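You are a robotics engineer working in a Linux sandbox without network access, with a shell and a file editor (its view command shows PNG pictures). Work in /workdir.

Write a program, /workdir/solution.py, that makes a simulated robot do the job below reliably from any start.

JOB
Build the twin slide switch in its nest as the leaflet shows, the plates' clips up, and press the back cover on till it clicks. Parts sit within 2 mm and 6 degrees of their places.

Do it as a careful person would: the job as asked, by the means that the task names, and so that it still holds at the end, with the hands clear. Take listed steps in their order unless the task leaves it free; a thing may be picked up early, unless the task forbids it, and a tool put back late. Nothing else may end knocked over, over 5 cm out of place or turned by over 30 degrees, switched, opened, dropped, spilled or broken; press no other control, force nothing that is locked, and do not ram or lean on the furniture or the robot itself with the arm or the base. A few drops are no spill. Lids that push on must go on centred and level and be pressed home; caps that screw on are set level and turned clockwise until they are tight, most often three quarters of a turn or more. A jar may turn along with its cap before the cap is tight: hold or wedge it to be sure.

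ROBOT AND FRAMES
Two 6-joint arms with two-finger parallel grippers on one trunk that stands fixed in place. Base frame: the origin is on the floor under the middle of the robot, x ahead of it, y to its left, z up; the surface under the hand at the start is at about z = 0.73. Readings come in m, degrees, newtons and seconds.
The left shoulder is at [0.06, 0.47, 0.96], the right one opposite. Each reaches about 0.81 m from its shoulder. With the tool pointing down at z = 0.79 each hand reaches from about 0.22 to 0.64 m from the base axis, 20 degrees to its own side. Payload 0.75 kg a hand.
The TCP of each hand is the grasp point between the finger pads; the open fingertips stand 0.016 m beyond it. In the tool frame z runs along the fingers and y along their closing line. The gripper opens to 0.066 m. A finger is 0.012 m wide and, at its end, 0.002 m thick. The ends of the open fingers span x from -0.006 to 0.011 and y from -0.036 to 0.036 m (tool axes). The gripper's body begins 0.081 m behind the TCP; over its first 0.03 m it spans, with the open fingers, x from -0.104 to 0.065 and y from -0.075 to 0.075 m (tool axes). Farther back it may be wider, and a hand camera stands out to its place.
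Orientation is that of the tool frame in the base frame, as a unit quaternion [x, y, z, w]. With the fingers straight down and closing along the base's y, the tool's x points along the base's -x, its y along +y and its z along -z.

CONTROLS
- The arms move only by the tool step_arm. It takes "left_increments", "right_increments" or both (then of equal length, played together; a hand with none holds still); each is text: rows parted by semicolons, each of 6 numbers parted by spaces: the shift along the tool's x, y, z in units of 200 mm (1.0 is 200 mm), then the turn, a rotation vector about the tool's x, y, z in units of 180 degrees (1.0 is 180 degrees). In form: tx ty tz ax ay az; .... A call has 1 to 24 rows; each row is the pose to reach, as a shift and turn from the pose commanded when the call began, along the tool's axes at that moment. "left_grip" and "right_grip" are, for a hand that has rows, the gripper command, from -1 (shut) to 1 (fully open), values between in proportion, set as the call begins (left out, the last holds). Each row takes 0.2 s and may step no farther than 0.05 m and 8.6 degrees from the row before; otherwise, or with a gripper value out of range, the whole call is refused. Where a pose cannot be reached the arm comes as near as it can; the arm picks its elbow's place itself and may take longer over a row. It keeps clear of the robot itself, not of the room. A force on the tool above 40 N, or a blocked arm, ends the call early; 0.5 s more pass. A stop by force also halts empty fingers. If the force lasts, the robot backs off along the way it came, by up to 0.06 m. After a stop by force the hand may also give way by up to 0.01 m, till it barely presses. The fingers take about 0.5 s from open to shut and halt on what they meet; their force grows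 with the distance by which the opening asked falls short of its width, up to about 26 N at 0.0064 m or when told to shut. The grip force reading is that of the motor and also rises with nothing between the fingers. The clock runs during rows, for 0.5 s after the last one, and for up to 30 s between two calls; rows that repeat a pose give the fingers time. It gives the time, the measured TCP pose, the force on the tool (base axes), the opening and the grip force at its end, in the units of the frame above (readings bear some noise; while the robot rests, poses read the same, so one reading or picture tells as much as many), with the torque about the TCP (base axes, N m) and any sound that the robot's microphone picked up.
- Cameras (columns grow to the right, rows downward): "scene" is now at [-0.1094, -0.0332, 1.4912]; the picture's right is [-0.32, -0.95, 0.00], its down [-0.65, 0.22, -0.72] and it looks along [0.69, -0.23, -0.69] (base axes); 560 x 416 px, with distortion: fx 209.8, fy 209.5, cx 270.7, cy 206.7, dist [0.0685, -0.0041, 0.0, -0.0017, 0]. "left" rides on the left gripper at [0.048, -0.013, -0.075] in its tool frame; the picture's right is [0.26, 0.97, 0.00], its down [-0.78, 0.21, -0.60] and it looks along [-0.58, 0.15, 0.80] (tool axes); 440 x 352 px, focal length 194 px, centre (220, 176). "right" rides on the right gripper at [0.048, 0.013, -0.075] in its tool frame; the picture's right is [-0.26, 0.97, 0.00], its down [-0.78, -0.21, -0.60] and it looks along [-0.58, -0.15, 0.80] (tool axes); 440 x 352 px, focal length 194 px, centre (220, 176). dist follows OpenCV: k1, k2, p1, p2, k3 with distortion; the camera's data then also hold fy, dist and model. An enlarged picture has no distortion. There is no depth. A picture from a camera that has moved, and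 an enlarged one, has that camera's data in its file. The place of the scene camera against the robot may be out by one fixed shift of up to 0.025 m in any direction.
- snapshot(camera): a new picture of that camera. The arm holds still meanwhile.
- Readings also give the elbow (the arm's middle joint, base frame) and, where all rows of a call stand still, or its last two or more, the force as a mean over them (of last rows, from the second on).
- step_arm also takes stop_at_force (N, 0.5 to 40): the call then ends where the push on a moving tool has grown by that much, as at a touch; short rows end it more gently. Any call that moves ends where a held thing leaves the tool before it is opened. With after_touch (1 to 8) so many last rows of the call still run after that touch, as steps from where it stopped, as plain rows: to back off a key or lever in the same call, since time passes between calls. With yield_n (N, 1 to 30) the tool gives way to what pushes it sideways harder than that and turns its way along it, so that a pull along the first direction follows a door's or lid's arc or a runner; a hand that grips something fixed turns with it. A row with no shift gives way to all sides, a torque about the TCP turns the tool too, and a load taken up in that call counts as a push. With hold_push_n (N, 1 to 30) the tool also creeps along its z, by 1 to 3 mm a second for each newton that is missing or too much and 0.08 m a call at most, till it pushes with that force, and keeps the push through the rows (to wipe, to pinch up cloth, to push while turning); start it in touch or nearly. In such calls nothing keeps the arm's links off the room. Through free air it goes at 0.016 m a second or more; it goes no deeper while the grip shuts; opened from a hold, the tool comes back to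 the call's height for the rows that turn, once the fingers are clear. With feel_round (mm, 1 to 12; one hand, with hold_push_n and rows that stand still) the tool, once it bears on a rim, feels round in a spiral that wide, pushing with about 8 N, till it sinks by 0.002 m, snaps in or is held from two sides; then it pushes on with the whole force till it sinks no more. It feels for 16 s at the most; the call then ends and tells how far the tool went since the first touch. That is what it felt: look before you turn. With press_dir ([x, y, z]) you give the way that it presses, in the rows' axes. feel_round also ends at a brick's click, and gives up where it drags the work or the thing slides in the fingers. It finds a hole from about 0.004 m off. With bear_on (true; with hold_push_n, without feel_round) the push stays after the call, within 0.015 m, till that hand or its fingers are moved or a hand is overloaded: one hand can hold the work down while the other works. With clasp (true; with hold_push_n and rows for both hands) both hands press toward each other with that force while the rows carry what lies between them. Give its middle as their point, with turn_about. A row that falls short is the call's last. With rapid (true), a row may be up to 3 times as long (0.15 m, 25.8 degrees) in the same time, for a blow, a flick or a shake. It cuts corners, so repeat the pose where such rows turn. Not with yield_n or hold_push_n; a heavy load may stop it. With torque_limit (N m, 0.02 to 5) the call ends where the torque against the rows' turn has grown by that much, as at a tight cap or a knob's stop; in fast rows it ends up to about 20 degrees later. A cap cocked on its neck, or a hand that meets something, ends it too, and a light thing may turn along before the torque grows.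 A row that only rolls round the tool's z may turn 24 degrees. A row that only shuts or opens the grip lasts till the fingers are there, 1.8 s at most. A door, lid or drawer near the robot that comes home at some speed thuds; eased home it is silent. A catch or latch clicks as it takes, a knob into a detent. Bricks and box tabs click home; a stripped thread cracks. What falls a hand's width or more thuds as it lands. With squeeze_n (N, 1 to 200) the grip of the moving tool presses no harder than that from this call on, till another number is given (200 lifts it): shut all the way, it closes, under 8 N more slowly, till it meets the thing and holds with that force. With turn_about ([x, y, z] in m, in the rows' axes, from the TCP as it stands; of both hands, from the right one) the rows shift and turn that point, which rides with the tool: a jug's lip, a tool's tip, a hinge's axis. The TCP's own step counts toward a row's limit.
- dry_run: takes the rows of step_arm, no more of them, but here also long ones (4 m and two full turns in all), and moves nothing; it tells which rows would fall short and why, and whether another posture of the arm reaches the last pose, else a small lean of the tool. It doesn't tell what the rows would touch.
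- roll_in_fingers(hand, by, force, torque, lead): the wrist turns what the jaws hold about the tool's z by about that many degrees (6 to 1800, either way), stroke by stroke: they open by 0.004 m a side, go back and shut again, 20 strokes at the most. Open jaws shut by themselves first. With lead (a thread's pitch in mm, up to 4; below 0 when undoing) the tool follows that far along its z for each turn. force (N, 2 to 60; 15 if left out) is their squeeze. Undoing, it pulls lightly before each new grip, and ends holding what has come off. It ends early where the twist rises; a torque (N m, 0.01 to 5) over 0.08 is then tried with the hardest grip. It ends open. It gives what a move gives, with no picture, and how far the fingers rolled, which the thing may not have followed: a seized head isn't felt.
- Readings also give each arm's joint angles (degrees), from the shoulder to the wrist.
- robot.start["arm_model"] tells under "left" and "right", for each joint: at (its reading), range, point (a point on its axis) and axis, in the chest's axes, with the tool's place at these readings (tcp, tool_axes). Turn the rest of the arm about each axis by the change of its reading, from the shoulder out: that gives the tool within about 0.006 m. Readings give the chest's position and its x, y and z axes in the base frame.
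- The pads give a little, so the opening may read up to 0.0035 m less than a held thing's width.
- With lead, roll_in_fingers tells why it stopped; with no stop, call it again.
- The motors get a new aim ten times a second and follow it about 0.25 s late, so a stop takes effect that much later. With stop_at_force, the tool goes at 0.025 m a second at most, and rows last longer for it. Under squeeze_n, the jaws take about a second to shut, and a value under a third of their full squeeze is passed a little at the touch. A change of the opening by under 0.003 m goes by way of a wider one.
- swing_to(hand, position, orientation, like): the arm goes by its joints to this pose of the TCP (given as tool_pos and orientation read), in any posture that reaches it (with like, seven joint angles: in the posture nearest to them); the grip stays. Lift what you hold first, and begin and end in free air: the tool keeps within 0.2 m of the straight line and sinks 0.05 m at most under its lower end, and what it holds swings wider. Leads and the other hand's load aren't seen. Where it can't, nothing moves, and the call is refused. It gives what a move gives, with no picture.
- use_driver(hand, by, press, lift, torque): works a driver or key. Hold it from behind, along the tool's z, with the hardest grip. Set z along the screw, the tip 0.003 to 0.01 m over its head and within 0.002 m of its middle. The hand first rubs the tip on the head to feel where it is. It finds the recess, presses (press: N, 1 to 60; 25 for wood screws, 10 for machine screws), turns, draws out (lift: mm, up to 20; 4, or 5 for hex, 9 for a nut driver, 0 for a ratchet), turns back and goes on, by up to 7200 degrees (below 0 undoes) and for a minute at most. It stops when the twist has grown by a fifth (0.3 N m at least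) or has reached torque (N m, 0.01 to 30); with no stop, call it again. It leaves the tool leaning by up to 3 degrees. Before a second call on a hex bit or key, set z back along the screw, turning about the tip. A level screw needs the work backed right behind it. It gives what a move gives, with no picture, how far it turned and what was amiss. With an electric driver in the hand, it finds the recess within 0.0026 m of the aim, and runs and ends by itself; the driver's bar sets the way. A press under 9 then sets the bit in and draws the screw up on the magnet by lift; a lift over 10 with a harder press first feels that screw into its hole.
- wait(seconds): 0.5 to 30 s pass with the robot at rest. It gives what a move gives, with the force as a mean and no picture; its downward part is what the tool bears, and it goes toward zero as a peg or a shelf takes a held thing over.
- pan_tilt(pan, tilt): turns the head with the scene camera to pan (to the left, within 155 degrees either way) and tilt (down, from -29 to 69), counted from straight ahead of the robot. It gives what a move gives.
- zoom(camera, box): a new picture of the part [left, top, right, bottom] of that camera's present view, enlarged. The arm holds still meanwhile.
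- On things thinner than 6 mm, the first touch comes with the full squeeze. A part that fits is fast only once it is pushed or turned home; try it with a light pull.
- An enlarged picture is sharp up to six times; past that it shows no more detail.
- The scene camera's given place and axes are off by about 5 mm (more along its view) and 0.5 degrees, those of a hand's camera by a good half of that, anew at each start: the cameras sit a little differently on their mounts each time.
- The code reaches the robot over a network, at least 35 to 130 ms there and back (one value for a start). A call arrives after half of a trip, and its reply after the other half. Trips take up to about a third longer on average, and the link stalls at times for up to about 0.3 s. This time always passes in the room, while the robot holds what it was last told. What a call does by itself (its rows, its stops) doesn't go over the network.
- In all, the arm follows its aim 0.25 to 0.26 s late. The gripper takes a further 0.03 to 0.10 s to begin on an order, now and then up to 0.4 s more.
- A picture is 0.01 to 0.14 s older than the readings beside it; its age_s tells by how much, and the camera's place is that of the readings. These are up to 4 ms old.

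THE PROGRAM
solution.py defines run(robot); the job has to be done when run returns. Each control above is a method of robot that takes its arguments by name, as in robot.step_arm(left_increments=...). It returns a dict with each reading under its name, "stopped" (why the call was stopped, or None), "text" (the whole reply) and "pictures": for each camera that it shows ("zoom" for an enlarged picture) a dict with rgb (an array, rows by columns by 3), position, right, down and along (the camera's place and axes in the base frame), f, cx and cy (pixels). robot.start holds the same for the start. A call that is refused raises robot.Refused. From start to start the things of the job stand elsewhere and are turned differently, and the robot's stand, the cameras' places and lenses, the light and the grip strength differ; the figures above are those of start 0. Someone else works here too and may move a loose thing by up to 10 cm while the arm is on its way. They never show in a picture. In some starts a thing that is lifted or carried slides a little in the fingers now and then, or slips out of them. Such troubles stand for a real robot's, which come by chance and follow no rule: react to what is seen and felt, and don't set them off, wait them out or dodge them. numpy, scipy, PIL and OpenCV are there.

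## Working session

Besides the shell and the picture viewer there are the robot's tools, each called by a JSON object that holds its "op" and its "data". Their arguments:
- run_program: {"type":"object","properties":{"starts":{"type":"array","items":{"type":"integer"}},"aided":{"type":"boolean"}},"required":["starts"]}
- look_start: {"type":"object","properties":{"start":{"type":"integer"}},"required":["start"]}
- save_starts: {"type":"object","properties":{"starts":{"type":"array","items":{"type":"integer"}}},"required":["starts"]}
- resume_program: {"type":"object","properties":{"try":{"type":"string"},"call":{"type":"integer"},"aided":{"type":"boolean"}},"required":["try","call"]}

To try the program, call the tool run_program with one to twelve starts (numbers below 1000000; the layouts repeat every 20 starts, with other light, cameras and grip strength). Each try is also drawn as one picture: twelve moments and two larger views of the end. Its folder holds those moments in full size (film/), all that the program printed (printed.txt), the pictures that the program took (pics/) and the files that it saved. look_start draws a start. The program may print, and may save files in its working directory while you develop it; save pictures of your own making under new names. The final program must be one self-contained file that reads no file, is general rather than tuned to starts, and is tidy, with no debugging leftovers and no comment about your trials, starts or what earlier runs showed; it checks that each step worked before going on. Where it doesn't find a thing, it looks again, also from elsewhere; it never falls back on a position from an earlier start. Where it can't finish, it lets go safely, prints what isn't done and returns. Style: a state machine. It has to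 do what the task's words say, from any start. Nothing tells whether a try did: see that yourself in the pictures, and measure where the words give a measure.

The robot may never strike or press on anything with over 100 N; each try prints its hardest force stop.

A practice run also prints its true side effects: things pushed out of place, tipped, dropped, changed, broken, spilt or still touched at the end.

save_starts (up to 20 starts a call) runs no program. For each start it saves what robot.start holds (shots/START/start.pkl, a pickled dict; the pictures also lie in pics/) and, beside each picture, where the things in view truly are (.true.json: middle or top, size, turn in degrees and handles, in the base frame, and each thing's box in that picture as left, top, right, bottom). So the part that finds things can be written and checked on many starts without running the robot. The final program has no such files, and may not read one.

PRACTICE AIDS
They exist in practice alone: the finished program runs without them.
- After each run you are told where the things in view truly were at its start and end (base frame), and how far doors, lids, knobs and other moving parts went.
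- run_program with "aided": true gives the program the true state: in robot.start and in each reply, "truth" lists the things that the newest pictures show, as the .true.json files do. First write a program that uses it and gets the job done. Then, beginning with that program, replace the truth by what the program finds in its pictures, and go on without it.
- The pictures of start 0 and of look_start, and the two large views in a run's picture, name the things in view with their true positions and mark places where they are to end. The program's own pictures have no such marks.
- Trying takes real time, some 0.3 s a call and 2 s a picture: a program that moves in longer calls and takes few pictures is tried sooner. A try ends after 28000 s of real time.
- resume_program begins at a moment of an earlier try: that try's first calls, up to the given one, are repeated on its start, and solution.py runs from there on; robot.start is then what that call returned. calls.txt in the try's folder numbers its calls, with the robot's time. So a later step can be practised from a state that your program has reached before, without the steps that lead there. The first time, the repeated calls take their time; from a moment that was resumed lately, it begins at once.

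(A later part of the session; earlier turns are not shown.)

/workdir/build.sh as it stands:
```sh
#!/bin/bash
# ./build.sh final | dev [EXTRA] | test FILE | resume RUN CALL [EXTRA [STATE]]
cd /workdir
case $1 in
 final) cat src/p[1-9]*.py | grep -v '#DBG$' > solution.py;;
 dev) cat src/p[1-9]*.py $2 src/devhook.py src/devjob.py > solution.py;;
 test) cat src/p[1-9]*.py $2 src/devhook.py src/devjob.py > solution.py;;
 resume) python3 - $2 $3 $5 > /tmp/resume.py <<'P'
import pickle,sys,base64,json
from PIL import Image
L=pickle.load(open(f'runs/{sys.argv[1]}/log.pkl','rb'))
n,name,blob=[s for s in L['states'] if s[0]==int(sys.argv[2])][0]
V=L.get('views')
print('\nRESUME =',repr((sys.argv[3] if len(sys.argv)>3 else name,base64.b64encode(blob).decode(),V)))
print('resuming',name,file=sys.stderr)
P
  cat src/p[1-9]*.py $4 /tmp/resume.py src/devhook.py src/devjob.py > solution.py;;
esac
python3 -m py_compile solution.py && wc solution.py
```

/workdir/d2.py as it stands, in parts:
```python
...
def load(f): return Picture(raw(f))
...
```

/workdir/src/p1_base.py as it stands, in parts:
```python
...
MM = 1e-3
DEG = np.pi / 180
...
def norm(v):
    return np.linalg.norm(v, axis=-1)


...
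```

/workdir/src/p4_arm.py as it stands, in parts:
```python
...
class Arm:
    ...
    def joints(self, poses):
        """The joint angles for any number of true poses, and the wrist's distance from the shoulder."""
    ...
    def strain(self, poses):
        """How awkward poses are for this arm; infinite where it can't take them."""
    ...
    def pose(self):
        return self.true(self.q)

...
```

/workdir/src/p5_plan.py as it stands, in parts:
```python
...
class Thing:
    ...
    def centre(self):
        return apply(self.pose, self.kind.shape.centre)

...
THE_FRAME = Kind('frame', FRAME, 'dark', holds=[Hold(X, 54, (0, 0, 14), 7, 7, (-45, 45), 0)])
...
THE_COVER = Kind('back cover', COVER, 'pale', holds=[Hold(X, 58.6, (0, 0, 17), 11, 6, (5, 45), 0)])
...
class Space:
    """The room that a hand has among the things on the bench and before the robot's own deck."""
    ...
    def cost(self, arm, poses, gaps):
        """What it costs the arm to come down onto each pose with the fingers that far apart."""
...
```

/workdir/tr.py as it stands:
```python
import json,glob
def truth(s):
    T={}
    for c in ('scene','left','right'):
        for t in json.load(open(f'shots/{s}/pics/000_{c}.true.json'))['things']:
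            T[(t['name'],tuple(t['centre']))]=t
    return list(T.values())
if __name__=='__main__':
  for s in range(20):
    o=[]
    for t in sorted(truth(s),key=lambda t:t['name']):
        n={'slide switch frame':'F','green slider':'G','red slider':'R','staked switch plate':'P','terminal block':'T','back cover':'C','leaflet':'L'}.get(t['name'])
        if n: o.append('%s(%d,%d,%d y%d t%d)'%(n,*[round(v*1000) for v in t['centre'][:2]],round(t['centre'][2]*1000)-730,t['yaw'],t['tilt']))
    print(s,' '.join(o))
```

```bash
cd /workdir && export OMP_NUM_THREADS=1 OPENBLAS_NUM_THREADS=1 && cat d2.py | head -40 && (K=slider timeout 500 python3 t_loc.py 027_start0 027_start1 027_start6 027_start4 > /tmp/a.txt 2>&1 & K=frame timeout 250 python3 t_loc.py 027_start0 027_start1 027_start6 027_start4 > /tmp/b.txt 2>&1; wait; cat /tmp/a.txt /tmp/b.txt)
```

```text
import os
def dbg(*a): pass
for _f in ('p1_base','p2_shapes','p3_vision','p4_arm','p5_plan','p6_job'):
    if os.path.exists(f'/workdir/src/{_f}.py'): exec(compile(open(f'/workdir/src/{_f}.py').read(),_f,'exec'))
import json,glob,pickle,time,sys
from PIL import Image
np.set_printoptions(precision=2, suppress=True, linewidth=200)
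def raw(f):
    p=json.load(open(f[:-4]+'.json')); p['rgb']=np.array(Image.open(f).convert('RGB')); return p
def load(f): return Picture(raw(f))
def zooms(run):
    fs=sorted(glob.glob(f'/workdir/runs/{run}/pics/*zoom.png'),key=lambda f:int(f.split('/')[-1].split('_')[0])); p=f'/workdir/runs/{run}/log.pkl'
    return fs[-sum(c[0]=='zoom' for c in pickle.load(open(p,'rb'))['calls']):] if os.path.exists(p) else fs
class Stub:
    def __init__(s,run):
        s.L=pickle.load(open(f'/workdir/runs/{run}/log.pkl','rb')); s.start=dict(s.L['calls'][0][2],pictures={c:raw(f'/workdir/runs/{run}/pics/000_{c}.png') for c in('left','right','scene')})
def draw(pic,items,scale=1.0,gain=1.3,text='',others=()):
    im=cv2.resize((255*(pic.rgb/255.)**(1/gain)).astype(np.uint8),None,fx=scale,fy=scale,interpolation=cv2.INTER_CUBIC)
    for k,(sh,T) in enumerate(items):
        P,E,w,_=edges_in_view(pic,sh,T,[o for j,o in enumerate(items) if j!=k]+list(others))
        for p,ww in zip(pic.pixels(apply(T,P)),w):
            cv2.circle(im,tuple((((p+.5)*scale-.5)*16).astype(int)),10,[(255,0,255),(255,255,0),(0,80,255)][k%3] if ww==1 else (0,255,255),-1,cv2.LINE_AA,4)
    cv2.putText(im,text,(3,14),0,.45,(0,0,0),3); cv2.putText(im,text,(3,14),0,.45,(255,255,255),1)
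    return im
def sheet(ims,cols=3,out='/tmp/m.png'):
    h=max(i.shape[0] for i in ims); w=max(i.shape[1] for i in ims)
    M=np.zeros((h*((len(ims)+cols-1)//cols),w*cols,3),np.uint8)
    for k,i in enumerate(ims): M[k//cols*h:k//cols*h+i.shape[0],k%cols*w:k%cols*w+i.shape[1]]=i
    Image.fromarray(M).save(out)
def tint(pic):
    cols={'green':(0,255,0),'red':(255,0,0),'brown':(200,130,0),'dark':(0,0,255),'pale':(255,255,255),'mat':(0,70,40)}
    return np.clip(sum(pic.colour(k)[...,None]*np.array(c) for k,c in cols.items()),0,255).astype(np.uint8)
exec(open('/workdir/tr.py').read().split('if __name')[0])
027_start0 | 75 red q0.87(.87) z+0.0 t0/0 y-2 | 110 gre q0.72(.72) z+0.3 t90/90 y-2 | 136 gre q0.81(.81) z+1.1 t90/90 y-2 | 161 gre q0.85(.85) z+0.3 t0/0 y-1
027_start1 | 73 red q0.86(.85) z+0.1 t39/40 y2 | 97 red q0.83(.83) z-0.5 t40/40 y3 | 130 gre q0.85(.85) z+0.1 t0/0 y3
027_start6 | 42 gre q0.85(.82) z+0.8 t2/0 y2 | 126 red q0.92(.92) z+0.3 t0/0 y2 | 159 gre q0.86(.86) z+0.0 t0/0 y1
027_start4 | 69 red q0.90(.90) z+0.1 t39/40 y-2 | 105 gre q0.84(.84) z-0.1 t0/0 y-1
027_start0 | 43 fra q0.79(.79) z+0.9 t0/0 y-2 xy[0. 9.]
027_start1 | 42 fra q0.79(.79) z+0.8 t0/0 y3
027_start6 | 67 fra q0.77(.77) z+0.1 t0/0 y1 | 94 fra q0.81(.81) z-0.3 t0/0 y1
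027_start4 | 38 fra q0.82(.82) z+0.4 t0/0 y-1
```

```bash
cd /workdir && ./build.sh dev
```

```text
 1654 11045 88234 solution.py
```

{"op": "run_program", "data": {"starts": [5,7,11,12,16,17,18,19], "aided": true}}

```text
start 5: the program ran to its end; ended at 488 s after 287 calls; force stops 0; side effects: none; picture: runs/028_start5/film.png
truly, at the start (base frame, m): slide switch frame middle [0.257, 0.137, 0.74], turned -173.0 degrees; green slider middle [0.459, 0.322, 0.742], turned 149.0 degrees; red slider middle [0.557, -0.015, 0.742], turned -12.0 degrees; staked switch plate middle [0.472, -0.111, 0.746], turned -86.0 degrees; terminal block middle [0.351, 0.013, 0.739], turned -102.0 degrees; staked switch plate middle [0.519, -0.105, 0.746], turned -90.0 degrees; terminal block middle [0.326, -0.114, 0.739], turned -81.0 degrees; back cover middle [0.542, -0.221, 0.742], turned 134.0 degrees; leaflet middle [0.773, 0.025, 0.863], turned -90.0 degrees; nest insert middle [0.465, -0.395, 0.737], turned -94.0 degrees
truly, at the end (base frame, m): slide switch frame middle [0.257, 0.137, 0.74], turned -173.0 degrees; green slider middle [0.459, 0.322, 0.742], turned 149.0 degrees; red slider middle [0.557, -0.015, 0.742], turned -12.0 degrees; staked switch plate middle [0.472, -0.111, 0.746], turned -86.0 degrees; terminal block middle [0.351, 0.013, 0.739], turned -102.0 degrees; staked switch plate middle [0.519, -0.105, 0.746], turned -90.0 degrees; terminal block middle [0.326, -0.114, 0.739], turned -81.0 degrees; back cover middle [0.542, -0.221, 0.742], turned 134.0 degrees; die spring middle [0.46, -0.695, 0.752], turned -90.0 degrees; nest insert middle [0.465, -0.395, 0.737], turned -94.0 degrees; die spring middle [0.46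, -0.76, 0.752], turned -90.0 degrees
no hand can get at the frame
no hand can get at the frame
no hand can get at the frame
no hand can get at the frame
no hand can get at the frame
no hand can get at the frame
no hand can get at the frame
no hand can get at the frame
no hand can get at the frame
no hand can get at the frame
no hand can get at the frame
no hand can get at the frame
no hand can get at the frame
no hand can get at the frame
no hand can get at the frame
no hand can get at the frame
no hand can get at the frame
no hand can get at the frame
no hand can get at the frame
Not done: seating the frame, seating the red slider, seating the green slider, seating the switch plate, seating the switch plate, seating the terminal block, seating the terminal block, seating the back cover, pressing the cover home

start 7: the program ran to its end; ended at 785 s after 449 calls; force stops 0; side effects: none; picture: runs/028_start7/film.png
truly, at the start (base frame, m): slide switch frame middle [0.484, 0.238, 0.74], turned -74.0 degrees; green slider middle [0.55, 0.421, 0.742], turned -25.0 degrees; red slider middle [0.395, 0.088, 0.742], turned 46.0 degrees; terminal block middle [0.584, -0.123, 0.739], turned 17.0 degrees; staked switch plate middle [0.519, -0.005, 0.746], turned -90.0 degrees; terminal block middle [0.481, -0.233, 0.739], turned 180.0 degrees; back cover middle [0.294, 0.056, 0.742], turned -139.0 degrees; nest insert middle [0.465, -0.295, 0.737], turned -94.0 degrees; guide pillar middle [0.65, -0.24, 0.78], turned -90.0 degrees; guide pillar middle [0.65, -0.28, 0.78], turned -90.0 degrees
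truly, at the end (base frame, m): slide switch frame middle [0.491, 0.12, 0.756], turned 90.0 degrees; green slider middle [0.472, 0.12, 0.748], turned 90.0 degrees; red slider middle [0.508, 0.12, 0.748], turned -89.0 degrees; terminal block middle [0.473, 0.12, 0.772], turned -90.0 degrees; terminal block middle [0.508, 0.119, 0.772], turned -90.0 degrees; back cover middle [0.491, 0.12, 0.763], turned -90.0 degrees; die spring middle [0.46, -0.595, 0.752], turned -90.0 degrees; die spring middle [0.46, -0.66, 0.752], turned -90.0 degrees; nest insert middle [0.465, -0.295, 0.737], turned -94.0 degrees; punch plate middle [0.56, -0.635, 0.743], turned -87.0 degrees
The switch is built and its cover has clicked home.

start 11: the program ran to its end; ended at 643 s after 383 calls; force stops 0; side effects: none; picture: runs/028_start11/film.png
truly, at the start (base frame, m): slide switch frame middle [0.605, 0.277, 0.74], turned 93.0 degrees; green slider middle [0.466, 0.36, 0.742], turned 162.0 degrees; red slider middle [0.423, 0.305, 0.742], turned -78.0 degrees; staked switch plate middle [0.483, 0.083, 0.743], turned -99.0 degrees; terminal block middle [0.542, -0.146, 0.739], turned -124.0 degrees; staked switch plate middle [0.519, 0.095, 0.746], turned -90.0 degrees; terminal block middle [0.576, 0.13, 0.739], turned -85.0 degrees; back cover middle [0.386, 0.135, 0.742], turned 35.0 degrees; nest insert middle [0.465, -0.195, 0.737], turned -94.0 degrees
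truly, at the end (base frame, m): slide switch frame middle [0.491, 0.22, 0.756], turned -90.0 degrees; green slider middle [0.473, 0.22, 0.748], turned -90.0 degrees; red slider middle [0.509, 0.22, 0.748], turned 90.0 degrees; staked switch plate middle [0.473, 0.22, 0.76], turned -90.0 degrees; terminal block middle [0.473, 0.22, 0.772], turned -90.0 degrees; staked switch plate middle [0.509, 0.22, 0.76], turned -90.0 degrees; terminal block middle [0.509, 0.22, 0.772], turned -90.0 degrees; back cover middle [0.491, 0.22, 0.763], turned 90.0 degrees; die spring middle [0.46, -0.56, 0.752], turned -90.0 degrees; die spring middle [0.46, -0.495, 0.752], turned -90.0 degrees; punch plate middle [0.56, -0.535, 0.743], turned -87.0 degrees
solution.py:1649: RuntimeWarning: invalid value encountered in arccos
  return 'cost %.1f %s lean %.0f (on part %.0f) width %.0f open %.0f q %s' % (p.cost, p.arm.side, np.arccos(-p.pose[2, 2]) / DEG, np.arccos(-p.grasp[2, 2]) / DEG, p.width / MM, p.opening / MM, np.round(p.arm.joints(p.pose)[0] / DEG))
The switch is built and its cover has clicked home.

start 12: the program ran to its end; ended at 666 s after 420 calls; force stops 0; side effects: none; picture: runs/028_start12/film.png
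truly, at the start (base frame, m): slide switch frame middle [0.378, 0.022, 0.74], turned 101.0 degrees; green slider middle [0.477, 0.228, 0.742], turned -149.0 degrees; red slider middle [0.464, -0.145, 0.742], turned 58.0 degrees; staked switch plate middle [0.471, -0.205, 0.746], turned -90.0 degrees; terminal block middle [0.474, -0.349, 0.739], turned 18.0 degrees; staked switch plate middle [0.503, -0.201, 0.738], turned -89.0 degrees; terminal block middle [0.405, -0.293, 0.739], turned 35.0 degrees; back cover middle [0.294, -0.35, 0.742], turned -66.0 degrees; nest insert middle [0.465, -0.495, 0.737], turned -94.0 degrees; guide pillar middle [0.65, -0.44, 0.78], turned -90.0 degrees; guide pillar middle [0.65, -0.48, 0.78], turned -90.0 degrees; staking punch middle [0.65, -0.52, 0.758], turned -90.0 degrees
truly, at the end (base frame, m): slide switch frame middle [0.49, -0.08, 0.756], turned 90.0 degrees; green slider middle [0.472, -0.079, 0.748], turned 90.0 degrees; red slider middle [0.508, -0.08, 0.748], turned -90.0 degrees; staked switch plate middle [0.508, -0.08, 0.76], turned -89.0 degrees; terminal block middle [0.509, -0.079, 0.772], turned -90.0 degrees; terminal block middle [0.473, -0.08, 0.772], turned -90.0 degrees; back cover middle [0.294, -0.35, 0.742], turned -66.0 degrees; nest insert middle [0.465, -0.495, 0.737], turned -94.0 degrees; die spring middle [0.46, -0.795, 0.752], turned -90.0 degrees
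Not done: seating the back cover, pressing the cover home

start 16: the program ran to its end; ended at 913 s after 532 calls; force stops 0; side effects: none; picture: runs/028_start16/film.png
truly, at the start (base frame, m): slide switch frame middle [0.448, 0.277, 0.74], turned 127.0 degrees; green slider middle [0.567, -0.134, 0.742], turned -137.0 degrees; red slider middle [0.361, -0.155, 0.742], turned 5.0 degrees; staked switch plate middle [0.471, -0.205, 0.746], turned -90.0 degrees; terminal block middle [0.574, 0.026, 0.739], turned 110.0 degrees; staked switch plate middle [0.506, -0.195, 0.738], turned -93.0 degrees; terminal block middle [0.573, -0.319, 0.739], turned 86.0 degrees; back cover middle [0.302, -0.41, 0.742], turned -122.0 degrees; leaflet middle [0.732, -0.139, 0.863], turned -95.0 degrees; nest insert middle [0.465, -0.495, 0.737], turned -94.0 degrees; guide pillar middle [0.65, -0.44, 0.78], turned -90.0 degrees
truly, at the end (base frame, m): slide switch frame middle [0.49, -0.08, 0.756], turned -90.0 degrees; red slider middle [0.509, -0.08, 0.748], turned -91.0 degrees; staked switch plate middle [0.473, -0.079, 0.76], turned -90.0 degrees; terminal block middle [0.473, -0.08, 0.772], turned 90.0 degrees; terminal block middle [0.508, -0.08, 0.772], turned 90.0 degrees; back cover middle [0.49, -0.08, 0.763], turned 90.0 degrees; nest insert middle [0.465, -0.495, 0.737], turned -94.0 degrees; die spring middle [0.46, -0.795, 0.752], turned -90.0 degrees
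the switch plate does not sit right
The switch is built and its cover has clicked home.

start 17: the program ran to its end; ended at 795 s after 465 calls; force stops 0; side effects: none; picture: runs/028_start17/film.png
truly, at the start (base frame, m): slide switch frame middle [0.394, 0.32, 0.74], turned -167.0 degrees; green slider middle [0.583, 0.335, 0.742], turned 167.0 degrees; red slider middle [0.408, 0.057, 0.742], turned -94.0 degrees; staked switch plate middle [0.487, -0.119, 0.738], turned -92.0 degrees; terminal block middle [0.601, 0.103, 0.739], turned 147.0 degrees; staked switch plate middle [0.519, -0.105, 0.746], turned -90.0 degrees; terminal block middle [0.517, -0.209, 0.739], turned 144.0 degrees; back cover middle [0.408, -0.283, 0.742], turned -157.0 degrees; nest insert middle [0.465, -0.395, 0.737], turned -94.0 degrees
truly, at the end (base frame, m): slide switch frame middle [0.49, 0.02, 0.756], turned 90.0 degrees; green slider middle [0.472, 0.02, 0.748], turned 90.0 degrees; red slider middle [0.508, 0.02, 0.748], turned -90.0 degrees; staked switch plate middle [0.508, 0.021, 0.76], turned -90.0 degrees; terminal block middle [0.472, 0.02, 0.772], turned 90.0 degrees; staked switch plate middle [0.472, 0.02, 0.76], turned -90.0 degrees; terminal block middle [0.508, 0.02, 0.772], turned -90.0 degrees; back cover middle [0.49, 0.02, 0.763], turned -90.0 degrees; die spring middle [0.46, -0.695, 0.752], turned -90.0 degrees; nest insert middle [0.465, -0.395, 0.737], turned -94.0 degrees; die spring middle [0.46, -0.76, 0.752], turned -90.0 degrees
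The switch is built and its cover has clicked home.

start 18: the program ran to its end; ended at 788 s after 451 calls; force stops 0; side effects: none; picture: runs/028_start18/film.png
truly, at the start (base frame, m): slide switch frame middle [0.333, 0.112, 0.74], turned -149.0 degrees; green slider middle [0.511, 0.151, 0.738], turned -176.0 degrees; red slider middle [0.417, 0.084, 0.742], turned -136.0 degrees; staked switch plate middle [0.472, -0.055, 0.746], turned -85.0 degrees; terminal block middle [0.411, -0.001, 0.739], turned -121.0 degrees; staked switch plate middle [0.519, -0.055, 0.746], turned -90.0 degrees; terminal block middle [0.416, -0.131, 0.739], turned -93.0 degrees; back cover middle [0.562, -0.219, 0.742], turned -170.0 degrees; nest insert middle [0.465, -0.345, 0.737], turned -94.0 degrees; guide pillar middle [0.65, -0.29, 0.78], turned -90.0 degrees; leaflet middle [0.693, 0.18, 0.863], turned -93.0 degrees; guide pillar middle [0.65, -0.33, 0.78], turned -90.0 degrees; staking punch middle [0.65, -0.37, 0.758], turned -90.0 degrees; staking punch middle [0.65, -0.41, 0.758], turned -90.0 degrees
truly, at the end (base frame, m): slide switch frame middle [0.491, 0.069, 0.756], turned 90.0 degrees; green slider middle [0.473, 0.07, 0.748], turned -90.0 degrees; red slider middle [0.509, 0.069, 0.748], turned -90.0 degrees; staked switch plate middle [0.508, 0.069, 0.76], turned -90.0 degrees; terminal block middle [0.508, 0.069, 0.772], turned -90.0 degrees; staked switch plate middle [0.473, 0.07, 0.76], turned -90.0 degrees; terminal block middle [0.473, 0.069, 0.772], turned -91.0 degrees; back cover middle [0.491, 0.069, 0.763], turned 90.0 degrees; die spring middle [0.46, -0.645, 0.752], turned -90.0 degrees; die spring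 middle [0.46, -0.71, 0.752], turned -90.0 degrees; nest insert middle [0.465, -0.345, 0.737], turned -94.0 degrees
The switch is built and its cover has clicked home.

start 19: the program ran to its end; ended at 783 s after 474 calls; force stops 0; side effects: none; picture: runs/028_start19/film.png
truly, at the start (base frame, m): slide switch frame middle [0.413, 0.018, 0.74], turned -120.0 degrees; green slider middle [0.376, 0.172, 0.742], turned 109.0 degrees; red slider middle [0.501, 0.059, 0.742], turned -158.0 degrees; staked switch plate middle [0.487, -0.211, 0.738], turned -92.0 degrees; terminal block middle [0.401, -0.219, 0.739], turned 86.0 degrees; staked switch plate middle [0.52, -0.22, 0.746], turned -91.0 degrees; terminal block middle [0.582, -0.129, 0.739], turned -63.0 degrees; back cover middle [0.512, -0.376, 0.742], turned 87.0 degrees; nest insert middle [0.465, -0.495, 0.737], turned -94.0 degrees
truly, at the end (base frame, m): slide switch frame middle [0.49, -0.08, 0.756], turned 90.0 degrees; green slider middle [0.472, -0.082, 0.748], turned -90.0 degrees; red slider middle [0.508, -0.081, 0.748], turned -90.0 degrees; staked switch plate middle [0.473, -0.082, 0.76], turned -90.0 degrees; terminal block middle [0.508, -0.081, 0.772], turned 90.0 degrees; terminal block middle [0.473, -0.08, 0.772], turned -90.0 degrees; back cover middle [0.49, -0.08, 0.763], turned 90.0 degrees; nest insert middle [0.465, -0.495, 0.737], turned -94.0 degrees; die spring middle [0.46, -0.795, 0.752], turned -90.0 degrees
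The switch is built and its cover has clicked home.
```

```bash
cd /workdir; for s in 7 11 12 16 17 18 19; do python3 brief.py 028_start$s; done; python3 brief.py 028_start5 0 60
```

```text
028_start7 
6:su
34:ch(frame 0.0 L 0) 34app(q0.80) 40gri 52a F2.3 ~0.8 F0.6 74{q0.60 0.2 0.3 -0.0 -0.1 -0.0 0.2}
74:ch(red 0.0 L 0) 74app(q0.74) 77gri 89a F-4.4 108{q0.82 0.9 -0.3 0.0 0.0 0.0 0.3}
108:ch(green 0.0 L 0) 108app(q0.81) 112gri 124a F-5.0 143{q0.85 0.2 -0.8 0.0 0.0 0.0 -0.1}
143:ch(plate 5.0 L 30) 143app(q0.85) 146gri 159set b2.2
169:ch(plate 0.0 L 0) 169app(q0.85) 172gri 184a F0.7 c1.3 c1.4 c1.0 c0.4 206{q0.82 0.3 0.5 0.0 0.0 0.0 -0.3}
206:ch(plate 17.2 L 15) 206app(q0.92) 210gri 222set b0.1
233:ch(plate 6.2 R 30) 233app(q0.85) 239app(q0.90) 245gri 256a F-0.1 c-0.5 274{q0.80 -0.1 0.3 0.1 0.0 0.0 -0.3}
274:ch(terminal 4.1 R 0) 274app(q0.86) 280gri 291set b-0.0
299:ch(terminal 0.1 L 5) 299app(q0.89) 305gri 316a F-1.4 333{q0.66 -0.2 -0.5 0.0 0.0 -0.0 -0.4}
333:ch(terminal 4.7 R 15) 333app(q0.82) 339gri 352set b-0.0
361:ch(terminal 0.1 L 5) 361app(q0.91) 367gri 379a F0.3 395{q0.73 0.2 0.1 0.0 0.0 0.0 -0.3}
395:ch(cover 1.0 L 5) 395app(q0.83) 398gri 409a F15.5 ~8.9 F-0.5 432{q0.90 1.3 1.2 0.1 0.1 -0.0 -0.1} 432pre 441!HEARD snap! P4:-0.3 P8:-0.4 P12:-0.6 447che 447fin
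028_start11 
6:su
32:ch(frame 0.2 L 5) 32app(q0.82) 38gri 50a F0.6 66{q0.63 -0.1 0.5 0.0 0.0 -0.0 -0.0}
66:ch(red 0.0 L 0) 66app(q0.82) 69gri 81a F-6.4 100{q0.72 -0.8 -0.2 0.1 0.0 -0.0 -0.2}
100:ch(green 0.0 L nan) 100app(q0.82) 104gri 116a F-6.1 135{q0.78 -0.1 0.0 0.1 0.0 -0.0 -0.1}
135:ch(plate 0.8 L 10) 135app(q0.86) 138gri 149a F0.7 c-0.1 169{q0.83 0.1 1.2 0.0 0.0 -0.0 -0.4}
169:ch(plate 6.7 L 0) 169app(q0.88) 173gri 184set b0.2
195:ch(plate 0.2 L 5) 195app(q0.86) 198gri 209a F0.4 c-0.1 227{q0.83 0.1 0.1 -0.0 0.0 0.0 -0.0}
227:ch(terminal 1.5 L 25) 227app(q0.81) 231gri 242a F0.3 259{q0.66 -0.1 -0.6 0.0 0.0 -0.0 0.1}
259:ch(terminal 4.1 R 5) 259app(q0.83) 265gri 276set b-1.0
285:ch(terminal 0.0 L 0) 285app(q0.89) 291gri 303a F0.2 320{q0.70 0.1 0.3 0.0 0.0 0.0 -0.1}
320:ch(cover 1.0 L 5) 320app(q0.02)
324:su
331:ch(cover 1.0 L 5) 331app(q0.76) 335gri 346a F-0.3 366{q0.87 0.4 0.8 -0.0 0.2 -0.0 -0.0} 366pre 375!HEARD snap! P4:0.1 P8:-0.1 P12:-0.1 381che 381fin
028_start12 
6:su
35:ch(frame 0.2 R 10) 35app(q0.73) 39gri 50a F0.2 66{q0.60 0.4 -0.6 0.0 0.0 -0.0 0.1}
66:ch(red 1.3 R 15) 66app(q0.81) 69gri 81a F-4.6 100{q0.76 -0.3 -0.1 0.0 -0.0 -0.0 -0.0}
100:ch(green 4.1 L 0) 100app(q0.81) 106gri 117set b3.8
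126:ch(green 0.1 R 5) 126app(q0.84) 132gri 143a F-6.0 162{q0.83 -0.4 -1.3 1.0 -2.4 -4.6 0.5}
162:ch(plate 0.7 R 10) 162app(q0.84) 165gri 176a F0.9 c-2.1 c-2.2 c-2.0 c-1.4 c-1.0 c0.1 201{q0.80 1.1 0.1 0.1 0.0 -0.0 -0.1}
201:ch(plate 14.2 R 0) 201app(q0.91) 204gri 215set b-0.4
224:ch(plate 9.2 R 5) 224app(q0.86) 227gri 238a F0.2 c-1.2 c-1.1 c-0.9 c-0.7 c-0.2 260{q0.81 -0.5 -0.1 0.0 0.0 -0.0 -0.2}
260:ch(terminal 0.4 R 10) 260app(q0.89) 264gri 276a F-0.4 293{q0.74 -0.3 0.6 0.0 0.0 -0.0 -0.2}
293:ch(terminal 0.0 R 0) 293app(q0.93) 297gri 309a F0.4 325{q0.70 0.4 0.4 0.0 0.0 -0.0 -0.0}
325:ch(cover 58.3 R 12) 325app(q0.87)
330:ch(cover 58.3 R 12) 330app(q0.87)
333:ch(cover 58.3 R 12) 333app(q0.86)
336:ch(cover 58.3 R 12) 336app(q0.87)
339:ch(cover 58.3 R 12) 339app(q0.87)
342:ch(cover 58.3 R 12) 342app(q0.87)
345:ch(cover 58.3 R 12) 345app(q0.87)
348:ch(cover 58.3 R 12) 348app(q0.87)
351:ch(cover 58.3 R 12) 351app(q0.87)
354:ch(cover 58.3 R 12) 354app(q0.87)
357:ch(cover 58.3 R 12) 357app(q0.88)
360:ch(cover 58.3 R 12) 360app(q0.87)
363:ch(cover 58.3 R 12) 363app(q0.87)
366:ch(cover 58.3 R 12) 366app(q0.87)
369:ch(cover 58.3 R 12) 369app(q0.88)
372:ch(cover 58.3 R 12) 372app(q0.87)
375:ch(cover 58.3 R 12) 375app(q0.86)
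378:ch(cover 58.3 R 12) 378app(q0.87)
381:ch(cover 58.3 R 12) 381app(q0.87)
384:ch(cover 58.3 R 12) 384app(q0.88)
387:ch(cover 58.3 R 12) 387app(q0.87)
390:ch(cover 58.3 R 12) 390app(q0.85)
393:ch(cover 58.3 R 12) 393app(q0.88)
396:ch(cover 58.3 R 12) 396app(q0.88)
399:ch(cover 58.3 R 12) 399app(q0.87)
402:ch(cover 58.3 R 12) 402app(q0.88)
405:ch(cover 58.3 R 12) 405app(q0.86)
408:ch(cover 58.3 R 12) 408app(q0.87)
411:ch(cover 58.3 R 12) 411app(q0.87)
414:ch(cover 58.3 R 12) 414app(q0.88) 417giv
028_start16 
6:su
36:ch(frame 4.1 L 0) 36app(q0.80) 42gri 53set b0.2
63:ch(frame 0.1 R 5) 63app(q0.79) 69gri 81a F0.7 99{q0.60 -0.5 0.4 -0.0 -0.1 0.0 -0.1}
99:ch(red 0.4 R 10) 99app(q0.90) 103gri 114a F-4.2 133{q0.77 -0.2 0.1 -0.0 0.0 -0.0 0.0}
133:ch(green 1.5 R 20) 133app(q0.87) 136gri 147a F-3.3 166{q0.80 -0.4 0.1 0.0 -0.0 -0.0 0.4}
166:ch(plate 5.8 R 0) 166app(q0.85) 170gri 181set b1.6
191:ch(plate 0.7 R 10) 191app(q0.92) 195gri 206a F2.3 ~0.5 F0.5 c-1.4 c-1.3 c-1.1 c-0.9 c-0.5 c-0.4 233{q0.84 2.0 -0.6 0.7 -0.4 0.9 -0.9}
233:ch(plate 1.3 R 11) 233app(q0.82) 237gri c2.5 c2.2 c1.0 c0.8 c0.4 253{q0.85 1.1 -1.4 0.0 -0.0 0.0 0.1}
253:ch(plate 6.2 R 10) 253app(q0.86) 256app(q0.87) 259gri 270a F1.8 ~1.6 F1.8 ~~1.8 F1.8 296a F1.8 ~2.0 F1.9 ~~1.6 F1.9 322a F1.6 ~1.6 F1.4 ~~1.5 F1.5 c-2.4 c-2.0 c-1.5 c1.7 c1.8 c0.7 358{q0.84 0.2 -0.5 0.1 -0.0 0.0 0.5}
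358:ch(terminal 0.8 R 20) 358app(q0.87) 362gri 373a F2.6 ~-0.2 F-0.2 393{q0.55 -0.9 -0.1 -0.0 0.0 0.0 0.1}
393:ch(terminal 7.5 L 35) 393app(q0.91) 399gri 410set b0.7
420:ch(terminal 0.1 R 5) 420app(q0.88) 426gri 439a F0.6 457{q0.73 -1.5 -0.4 0.0 0.0 0.0 -0.1}
457:ch(cover 1.5 R 10) 457app(q0.92) 462gri 474a F15.2 ~14.6 F14.6 492a F15.1 ~6.6 F-0.6 514{q0.89 2.8 -1.3 0.1 -0.7 -0.1 -0.1} 514pre 524!HEARD snap! P4:0.0 P8:-0.2 P12:-0.2 530che 530fin
028_start17 
6:su
37:ch(frame 1.1 L 20) 37app(q0.80) 43gri 54a F0.7 72{q0.63 0.0 0.6 -0.1 -0.1 -0.0 -0.1}
72:ch(red 1.4 L 25) 72app(q0.93) 76gri 87a F-3.8 106{q0.81 -0.9 -0.2 -0.0 -0.0 -0.0 0.7}
106:ch(green 1.6 L 10) 106app(q0.81) 110gri 121a F-4.1 140{q0.78 2.6 0.8 1.2 0.6 -5.8 0.1}
140:ch(plate 6.1 R 0) 140app(q0.85) 146app(q0.90) 149gri 160set b1.2
170:ch(plate 2.1 L 20) 170app(q0.87) 176gri 187a F0.4 c1.1 c1.0 c-0.1 207{q0.80 0.3 -0.5 0.0 -0.0 0.0 0.1}
207:ch(plate 7.4 R 10) 207app(q0.86) 213gri 224set b-0.1
232:ch(plate 3.2 L 25) 232app(q0.88) 238gri 249a F0.0 c1.6 c1.7 c1.2 c1.1 c1.2 c1.0 274{q0.80 0.0 -0.2 0.0 -0.0 0.0 1.0}
274:ch(terminal 3.4 R 35) 274app(q0.90) 280gri 292a F0.6 310{q0.55 -0.3 0.2 0.0 0.0 -0.0 0.2}
310:ch(terminal 4.0 L 20) 310app(q0.93) 316gri 327a F0.3 344{q0.80 -0.9 -0.8 0.0 -0.0 0.0 0.0}
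344:ch(cover 7.6 R 5) 344app(q0.87) 350gri 361set b1.2
371:ch(cover 3.4 L 15) 371app(q0.77) 377gri 388a 390<-0 0 0 -0 -8 -0> F14.9 ~15.0 F14.5 406a F15.2 ~14.9 F20.3 424a F14.2 ~7.5 F-0.3 447{q0.91 0.4 2.0 0.1 0.2 0.0 0.1} 447pre 457!HEARD snap! P4:0.1 P8:-0.1 P12:-0.3 463che 463fin
028_start18 
6:su
35:ch(frame 0.2 L 10) 35app(q0.81) 41gri 53a F0.6 69{q0.63 0.6 0.6 0.2 -0.0 0.0 -0.0}
69:ch(red 0.5 L 15) 69app(q0.92) 73gri 84a F-8.8 104{q0.89 -1.0 0.0 1.2 1.4 -2.9 -0.4}
104:ch(green 12.9 L 45) 104app(q0.81) 108gri 120set b0.0
131:ch(green 0.1 L 5) 131app(q0.90) 136gri 148a F-5.1 167{q0.83 -0.4 -0.0 0.1 0.0 -0.0 -0.2}
167:ch(plate 6.8 R 10) 167app(q0.85) 173gri 184set b0.3
195:ch(plate 0.8 L 15) 195app(q0.83) 201gri 212a F0.6 c3.4 c3.8 c1.6 c1.0 c0.4 235{q0.82 0.8 0.7 0.0 0.0 -0.0 0.2}
235:ch(plate 6.2 R 30) 235app(q0.82) 241gri 253set b0.0
264:ch(plate 0.2 L 5) 264app(q0.79) 270gri 281a F0.7 c1.2 c1.3 c0.1 301{q0.84 0.2 0.2 0.1 0.0 -0.0 -0.3}
301:ch(terminal 0.6 L 15) 301app(q0.86) 305gri 316a F2.9 ~0.1 F0.1 336{q0.78 0.2 -0.2 0.0 -0.0 0.0 -0.1}
336:ch(terminal 3.9 R 40) 336app(q0.88) 342gri 353a F0.4 369{q0.67 0.8 0.1 0.0 0.0 -0.0 -1.0}
369:ch(cover 5.6 R 5) 369app(q0.53) 373gri 385set b0.3
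395:ch(cover 1.4 L 10) 395app(q0.85) 401gri 412a F-0.4 432{q0.82 0.6 0.1 0.0 0.3 -0.0 0.1} 432pre 442!HEARD snap! P4:-0.0 P8:-0.0 P12:-0.1 449che 449fin
028_start19 
6:su
36:ch(frame 4.2 L 5) 36app(q0.81) 42gri 53set b1.6
63:ch(frame 0.1 R 5) 63app(q0.76) 69gri 82a F0.2 98{q0.61 -0.3 0.1 -0.1 -0.0 0.1 0.2}
98:ch(red 3.7 R 35) 98app(q0.89) 101gri 113a F-2.0 133{q0.80 1.6 -0.6 0.7 -1.6 2.5 0.4}
133:ch(green 4.0 L 0) 133app(q0.83) 139gri 150set b2.7
160:ch(green 0.0 R 0) 160app(q0.82) 166gri 178a F-5.1 197{q0.60 0.3 -0.5 -0.0 0.0 -0.0 -0.3}
197:ch(plate 1.4 R 5) 197app(q0.81) 200gri 211a F0.4 c-3.1 c-2.0 c-1.7 c1.3 c1.7 c1.6 235{q0.78 0.8 -0.2 0.0 0.0 0.0 -0.6}
235:ch(plate 0.0 R 0) 235app(q0.78) 239app(q0.93) 242gri 253set b1.5
263:ch(plate 0.0 R 0) 263app(q0.85) 266gri 277a F2.1 ~1.7 F1.7 ~~0.8 F0.7 c-2.6 c-2.6 c-2.3 c0.4 310{q0.83 1.3 0.3 0.0 -0.0 0.0 -0.1}
310:ch(terminal 0.3 R 10) 310app(q0.77) 314gri 325a F0.6 342{q0.71 0.2 -0.6 0.1 0.0 -0.0 0.1}
342:ch(terminal 8.2 R 30) 342app(q0.85) 347app(q0.78) 351gri 362set b2.1
372:ch(terminal 0.0 R 0) 372app(q0.86) 376gri 387a F-0.0 403{q0.72 0.1 -0.1 0.0 -0.0 0.0 -0.0}
403:ch(cover 1.0 R 5) 403app(q0.81) 406gri 417a F14.5 ~7.6 F2.8 436a 438<0 -0 -0 -0 5 0> F0.1 456{q0.78 -0.7 -0.3 -0.2 0.3 0.0 -0.0} 456pre 466!HEARD snap! P4:-0.1 P8:-0.4 P12:-0.4 472che 472fin
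028_start5 
6:su
37:ch(frame inf L 45) 37!no hand can get at the frame! 37rec
40:su
53:ch(frame inf L 45) 53!no hand can get at the frame! 53rec
55:su
```

```bash
cd /workdir && export OMP_NUM_THREADS=1 OPENBLAS_NUM_THREADS=1 && cat > a_.py <<'E'
from d2 import *
import d2,io,zlib
def thaw(blob):
    u=pickle.Unpickler(io.BytesIO(zlib.decompress(blob))); u.persistent_load=lambda k: eval(k,vars(d2),{'robot':None}); j=u.load(); return j
for run,tag,kind in (('028_start5',37,THE_FRAME),('028_start12',330,THE_COVER)):
    L=pickle.load(open(f'runs/{run}/log.pkl','rb'))
    J=thaw([s for s in L['states'] if s[0]==tag and s[1]=='choose'][0][2])
    part=[t for t in J.bench.loose if t.kind is kind][0]
    print(run,part.centre,[(t.kind.name,t.centre.round(3)) for t in J.bench.things if norm(t.centre-part.centre)<.15])
    sp=Space(J.bench,part)
    for arm in J.arms:
        poses=part.pose@kind.grasps
        q,reach=arm.joints(poses); st=arm.strain(poses); c=sp.cost(arm,poses,np.minimum(kind.widths+6*MM,.066))
        for k in range(len(poses)):
            if arm.side==('left' if part.centre[1]>0 else 'right'): print(arm.side,np.round(np.arcsin(poses[k][:2,2])/DEG),(q[k]/DEG).round(),'%.3f'%reach[k],'%.1f %.1f'%(st[k],c[k]))
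E
python3 a_.py; python3 - <<'E'
import pickle
L=pickle.load(open('/workdir/runs/028_start5/log.pkl','rb'))
m=L['calls'][0][2]['arm_model']['left']; print(m['range'], m['at'])
E
```

```text
028_start5 [0.26 0.14 0.74] [('frame', array([0.26, 0.14, 0.74]))]
left [-5. 45.] [-68.  59.  68.  15.  96.  14.] 0.533 1.7 inf
left [  5. -45.] [ -48.   31.  140. -135.   36.   -8.] 0.262 inf inf
left [-4. 40.] [-67.  55.  73.  14.  89.  14.] 0.519 1.3 inf
left [  4. -40.] [ -50.   29.  138. -131.   28.  -14.] 0.270 inf inf
left [-4. 35.] [-67.  51.  79.  13.  83.  14.] 0.504 1.0 inf
left [  4. -35.] [ -52.   27.  136. -123.   21.  -24.] 0.280 1.0 inf
left [-3. 30.] [-66.  47.  84.  12.  76.  14.] 0.489 0.7 inf
left [  3. -30.] [ -53.   26.  134. -108.   14.  -41.] 0.291 inf inf
left [-3. 25.] [-66.  44.  89.  11.  70.  15.] 0.473 0.5 inf
left [  3. -25.] [-55.  25. 131. -78.  10. -72.] 0.304 inf inf
left [-2. 20.] [-65.  41.  93.  10.  63.  15.] 0.456 0.3 inf
left [  2. -20.] [ -56.   25.  128.  -41.   11. -109.] 0.319 inf inf
left [-2. 15.] [-64.  38.  98.   9.  57.  16.] 0.440 0.2 inf
left [  2. -15.] [ -58.   26.  124.  -19.   16. -133.] 0.334 0.2 inf
left [-1. 10.] [-63.  35. 103.   8.  50.  18.] 0.423 0.1 inf
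left [  1. -10.] [ -59.   27.  121.   -7.   22. -145.] 0.350 0.1 inf
left [-1.  5.] [-63.  33. 107.   6.  43.  20.] 0.406 0.0 inf
left [ 1. -5.] [ -60.   28.  117.   -1.   29. -152.] 0.366 0.0 inf
left [ 0. -0.] [-62.  31. 111.   3.  36.  23.] 0.389 0.0 inf
left [ 0. -0.] [ -61.   30.  113.    3.   36. -157.] 0.383 0.1 inf
left [ 1. -5.] [-61.  29. 115.  -1.  30.  27.] 0.372 0.1 inf
left [-1.  5.] [ -62.   32.  109.    6.   43. -160.] 0.400 0.3 inf
left [  1. -10.] [-59.  27. 119.  -7.  23.  34.] 0.355 0.3 inf
left [-1. 10.] [ -63.   34.  104.    8.   49. -162.] 0.417 0.6 inf
left [  2. -15.] [-58.  26. 123. -18.  17.  45.] 0.339 0.6 inf
left [-2. 15.] [ -64.   37.  100.    9.   56. -163.] 0.434 1.0 inf
left [  2. -20.] [-57.  25. 127. -38.  12.  67.] 0.324 inf inf
left [-2. 20.] [ -65.   40.   95.   10.   63. -165.] 0.451 1.6 inf
left [  3. -25.] [-55.  25. 130. -73.  10. 103.] 0.309 inf inf
left [-3. 25.] [ -65.   43.   90.   11.   69. -165.] 0.467 2.3 inf
left [  3. -30.] [ -54.   26.  133. -104.   14.  135.] 0.296 inf inf
left [-3. 30.] [ -66.   46.   85.   12.   76. -166.] 0.483 3.2 inf
left [  4. -35.] [ -52.   27.  135. -121.   20.  154.] 0.283 3.6 inf
left [-4. 35.] [ -67.   50.   80.   13.   82. -166.] 0.499 4.2 inf
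left [  4. -40.] [ -50.   28.  138. -130.   27.  164.] 0.273 5.3 inf
left [-4. 40.] [ -67.   53.   75.   14.   89. -166.] 0.514 5.5 inf
left [  5. -45.] [ -49.   30.  139. -134.   35.  170.] 0.265 inf inf
left [-5. 45.] [ -68.   57.   70.   15.   95. -166.] 0.529 6.9 inf
028_start12 [ 0.3  -0.35  0.74] [('back cover', array([ 0.3 , -0.34,  0.74]))]
right [4. 2.] [ 27.  15. 143.  -0.  18.   4.] 0.247 inf inf
right [-5. -2.] [  27.   18.  136.    1.   31. -177.] 0.278 inf inf
right [9. 4.] [ 27.  14. 147.  -1.  11.   5.] 0.229 inf inf
right [-9. -4.] [  27.   20.  133.    1.   38. -177.] 0.296 inf inf
right [13.  6.] [ 27.  13. 150. -11.   3.  15.] 0.211 inf inf
right [-14.  -7.] [  27.   23.  129.    1.   45. -177.] 0.314 inf inf
right [18.  8.] [  28.   13.  154. -174.    7.  178.] 0.194 inf inf
right [-18.  -9.] [  27.   25.  125.    1.   51. -177.] 0.332 inf inf
right [22. 10.] [  28.   14.  157. -176.   16.  181.] 0.177 inf inf
right [-23. -11.] [  27.   28.  121.    1.   57. -177.] 0.349 inf inf
right [26. 12.] [  28.   16.  160. -177.   26.  182.] 0.161 inf inf
right [-27. -13.] [  27.   31.  117.    1.   63. -177.] 0.367 inf inf
right [31. 14.] [  28.   20.  163. -177.   38. -178.] 0.148 inf inf
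right [-32. -14.] [  26.   35.  113.    1.   69. -177.] 0.383 inf inf
right [35. 16.] [  29.   25.  165. -177.   50. -177.] 0.137 inf inf
right [-36. -16.] [  26.   38.  109.    1.   74. -177.] 0.399 inf inf
right [39. 18.] [  29.   31.  166. -177.   63. -177.] 0.129 inf inf
right [-40. -18.] [  26.   41.  105.    1.   80. -177.] 0.414 inf inf
[[-175.0, 175.0], [-104.0, 70.0], [0.0, 0.0], [2.0, 178.0], [-175.0, 175.0], [-105.0, 126.0], [-175.0, 175.0]] [43.94, 21.16, 0.0, 78.76, 0.07, 80.99, 43.82]
```

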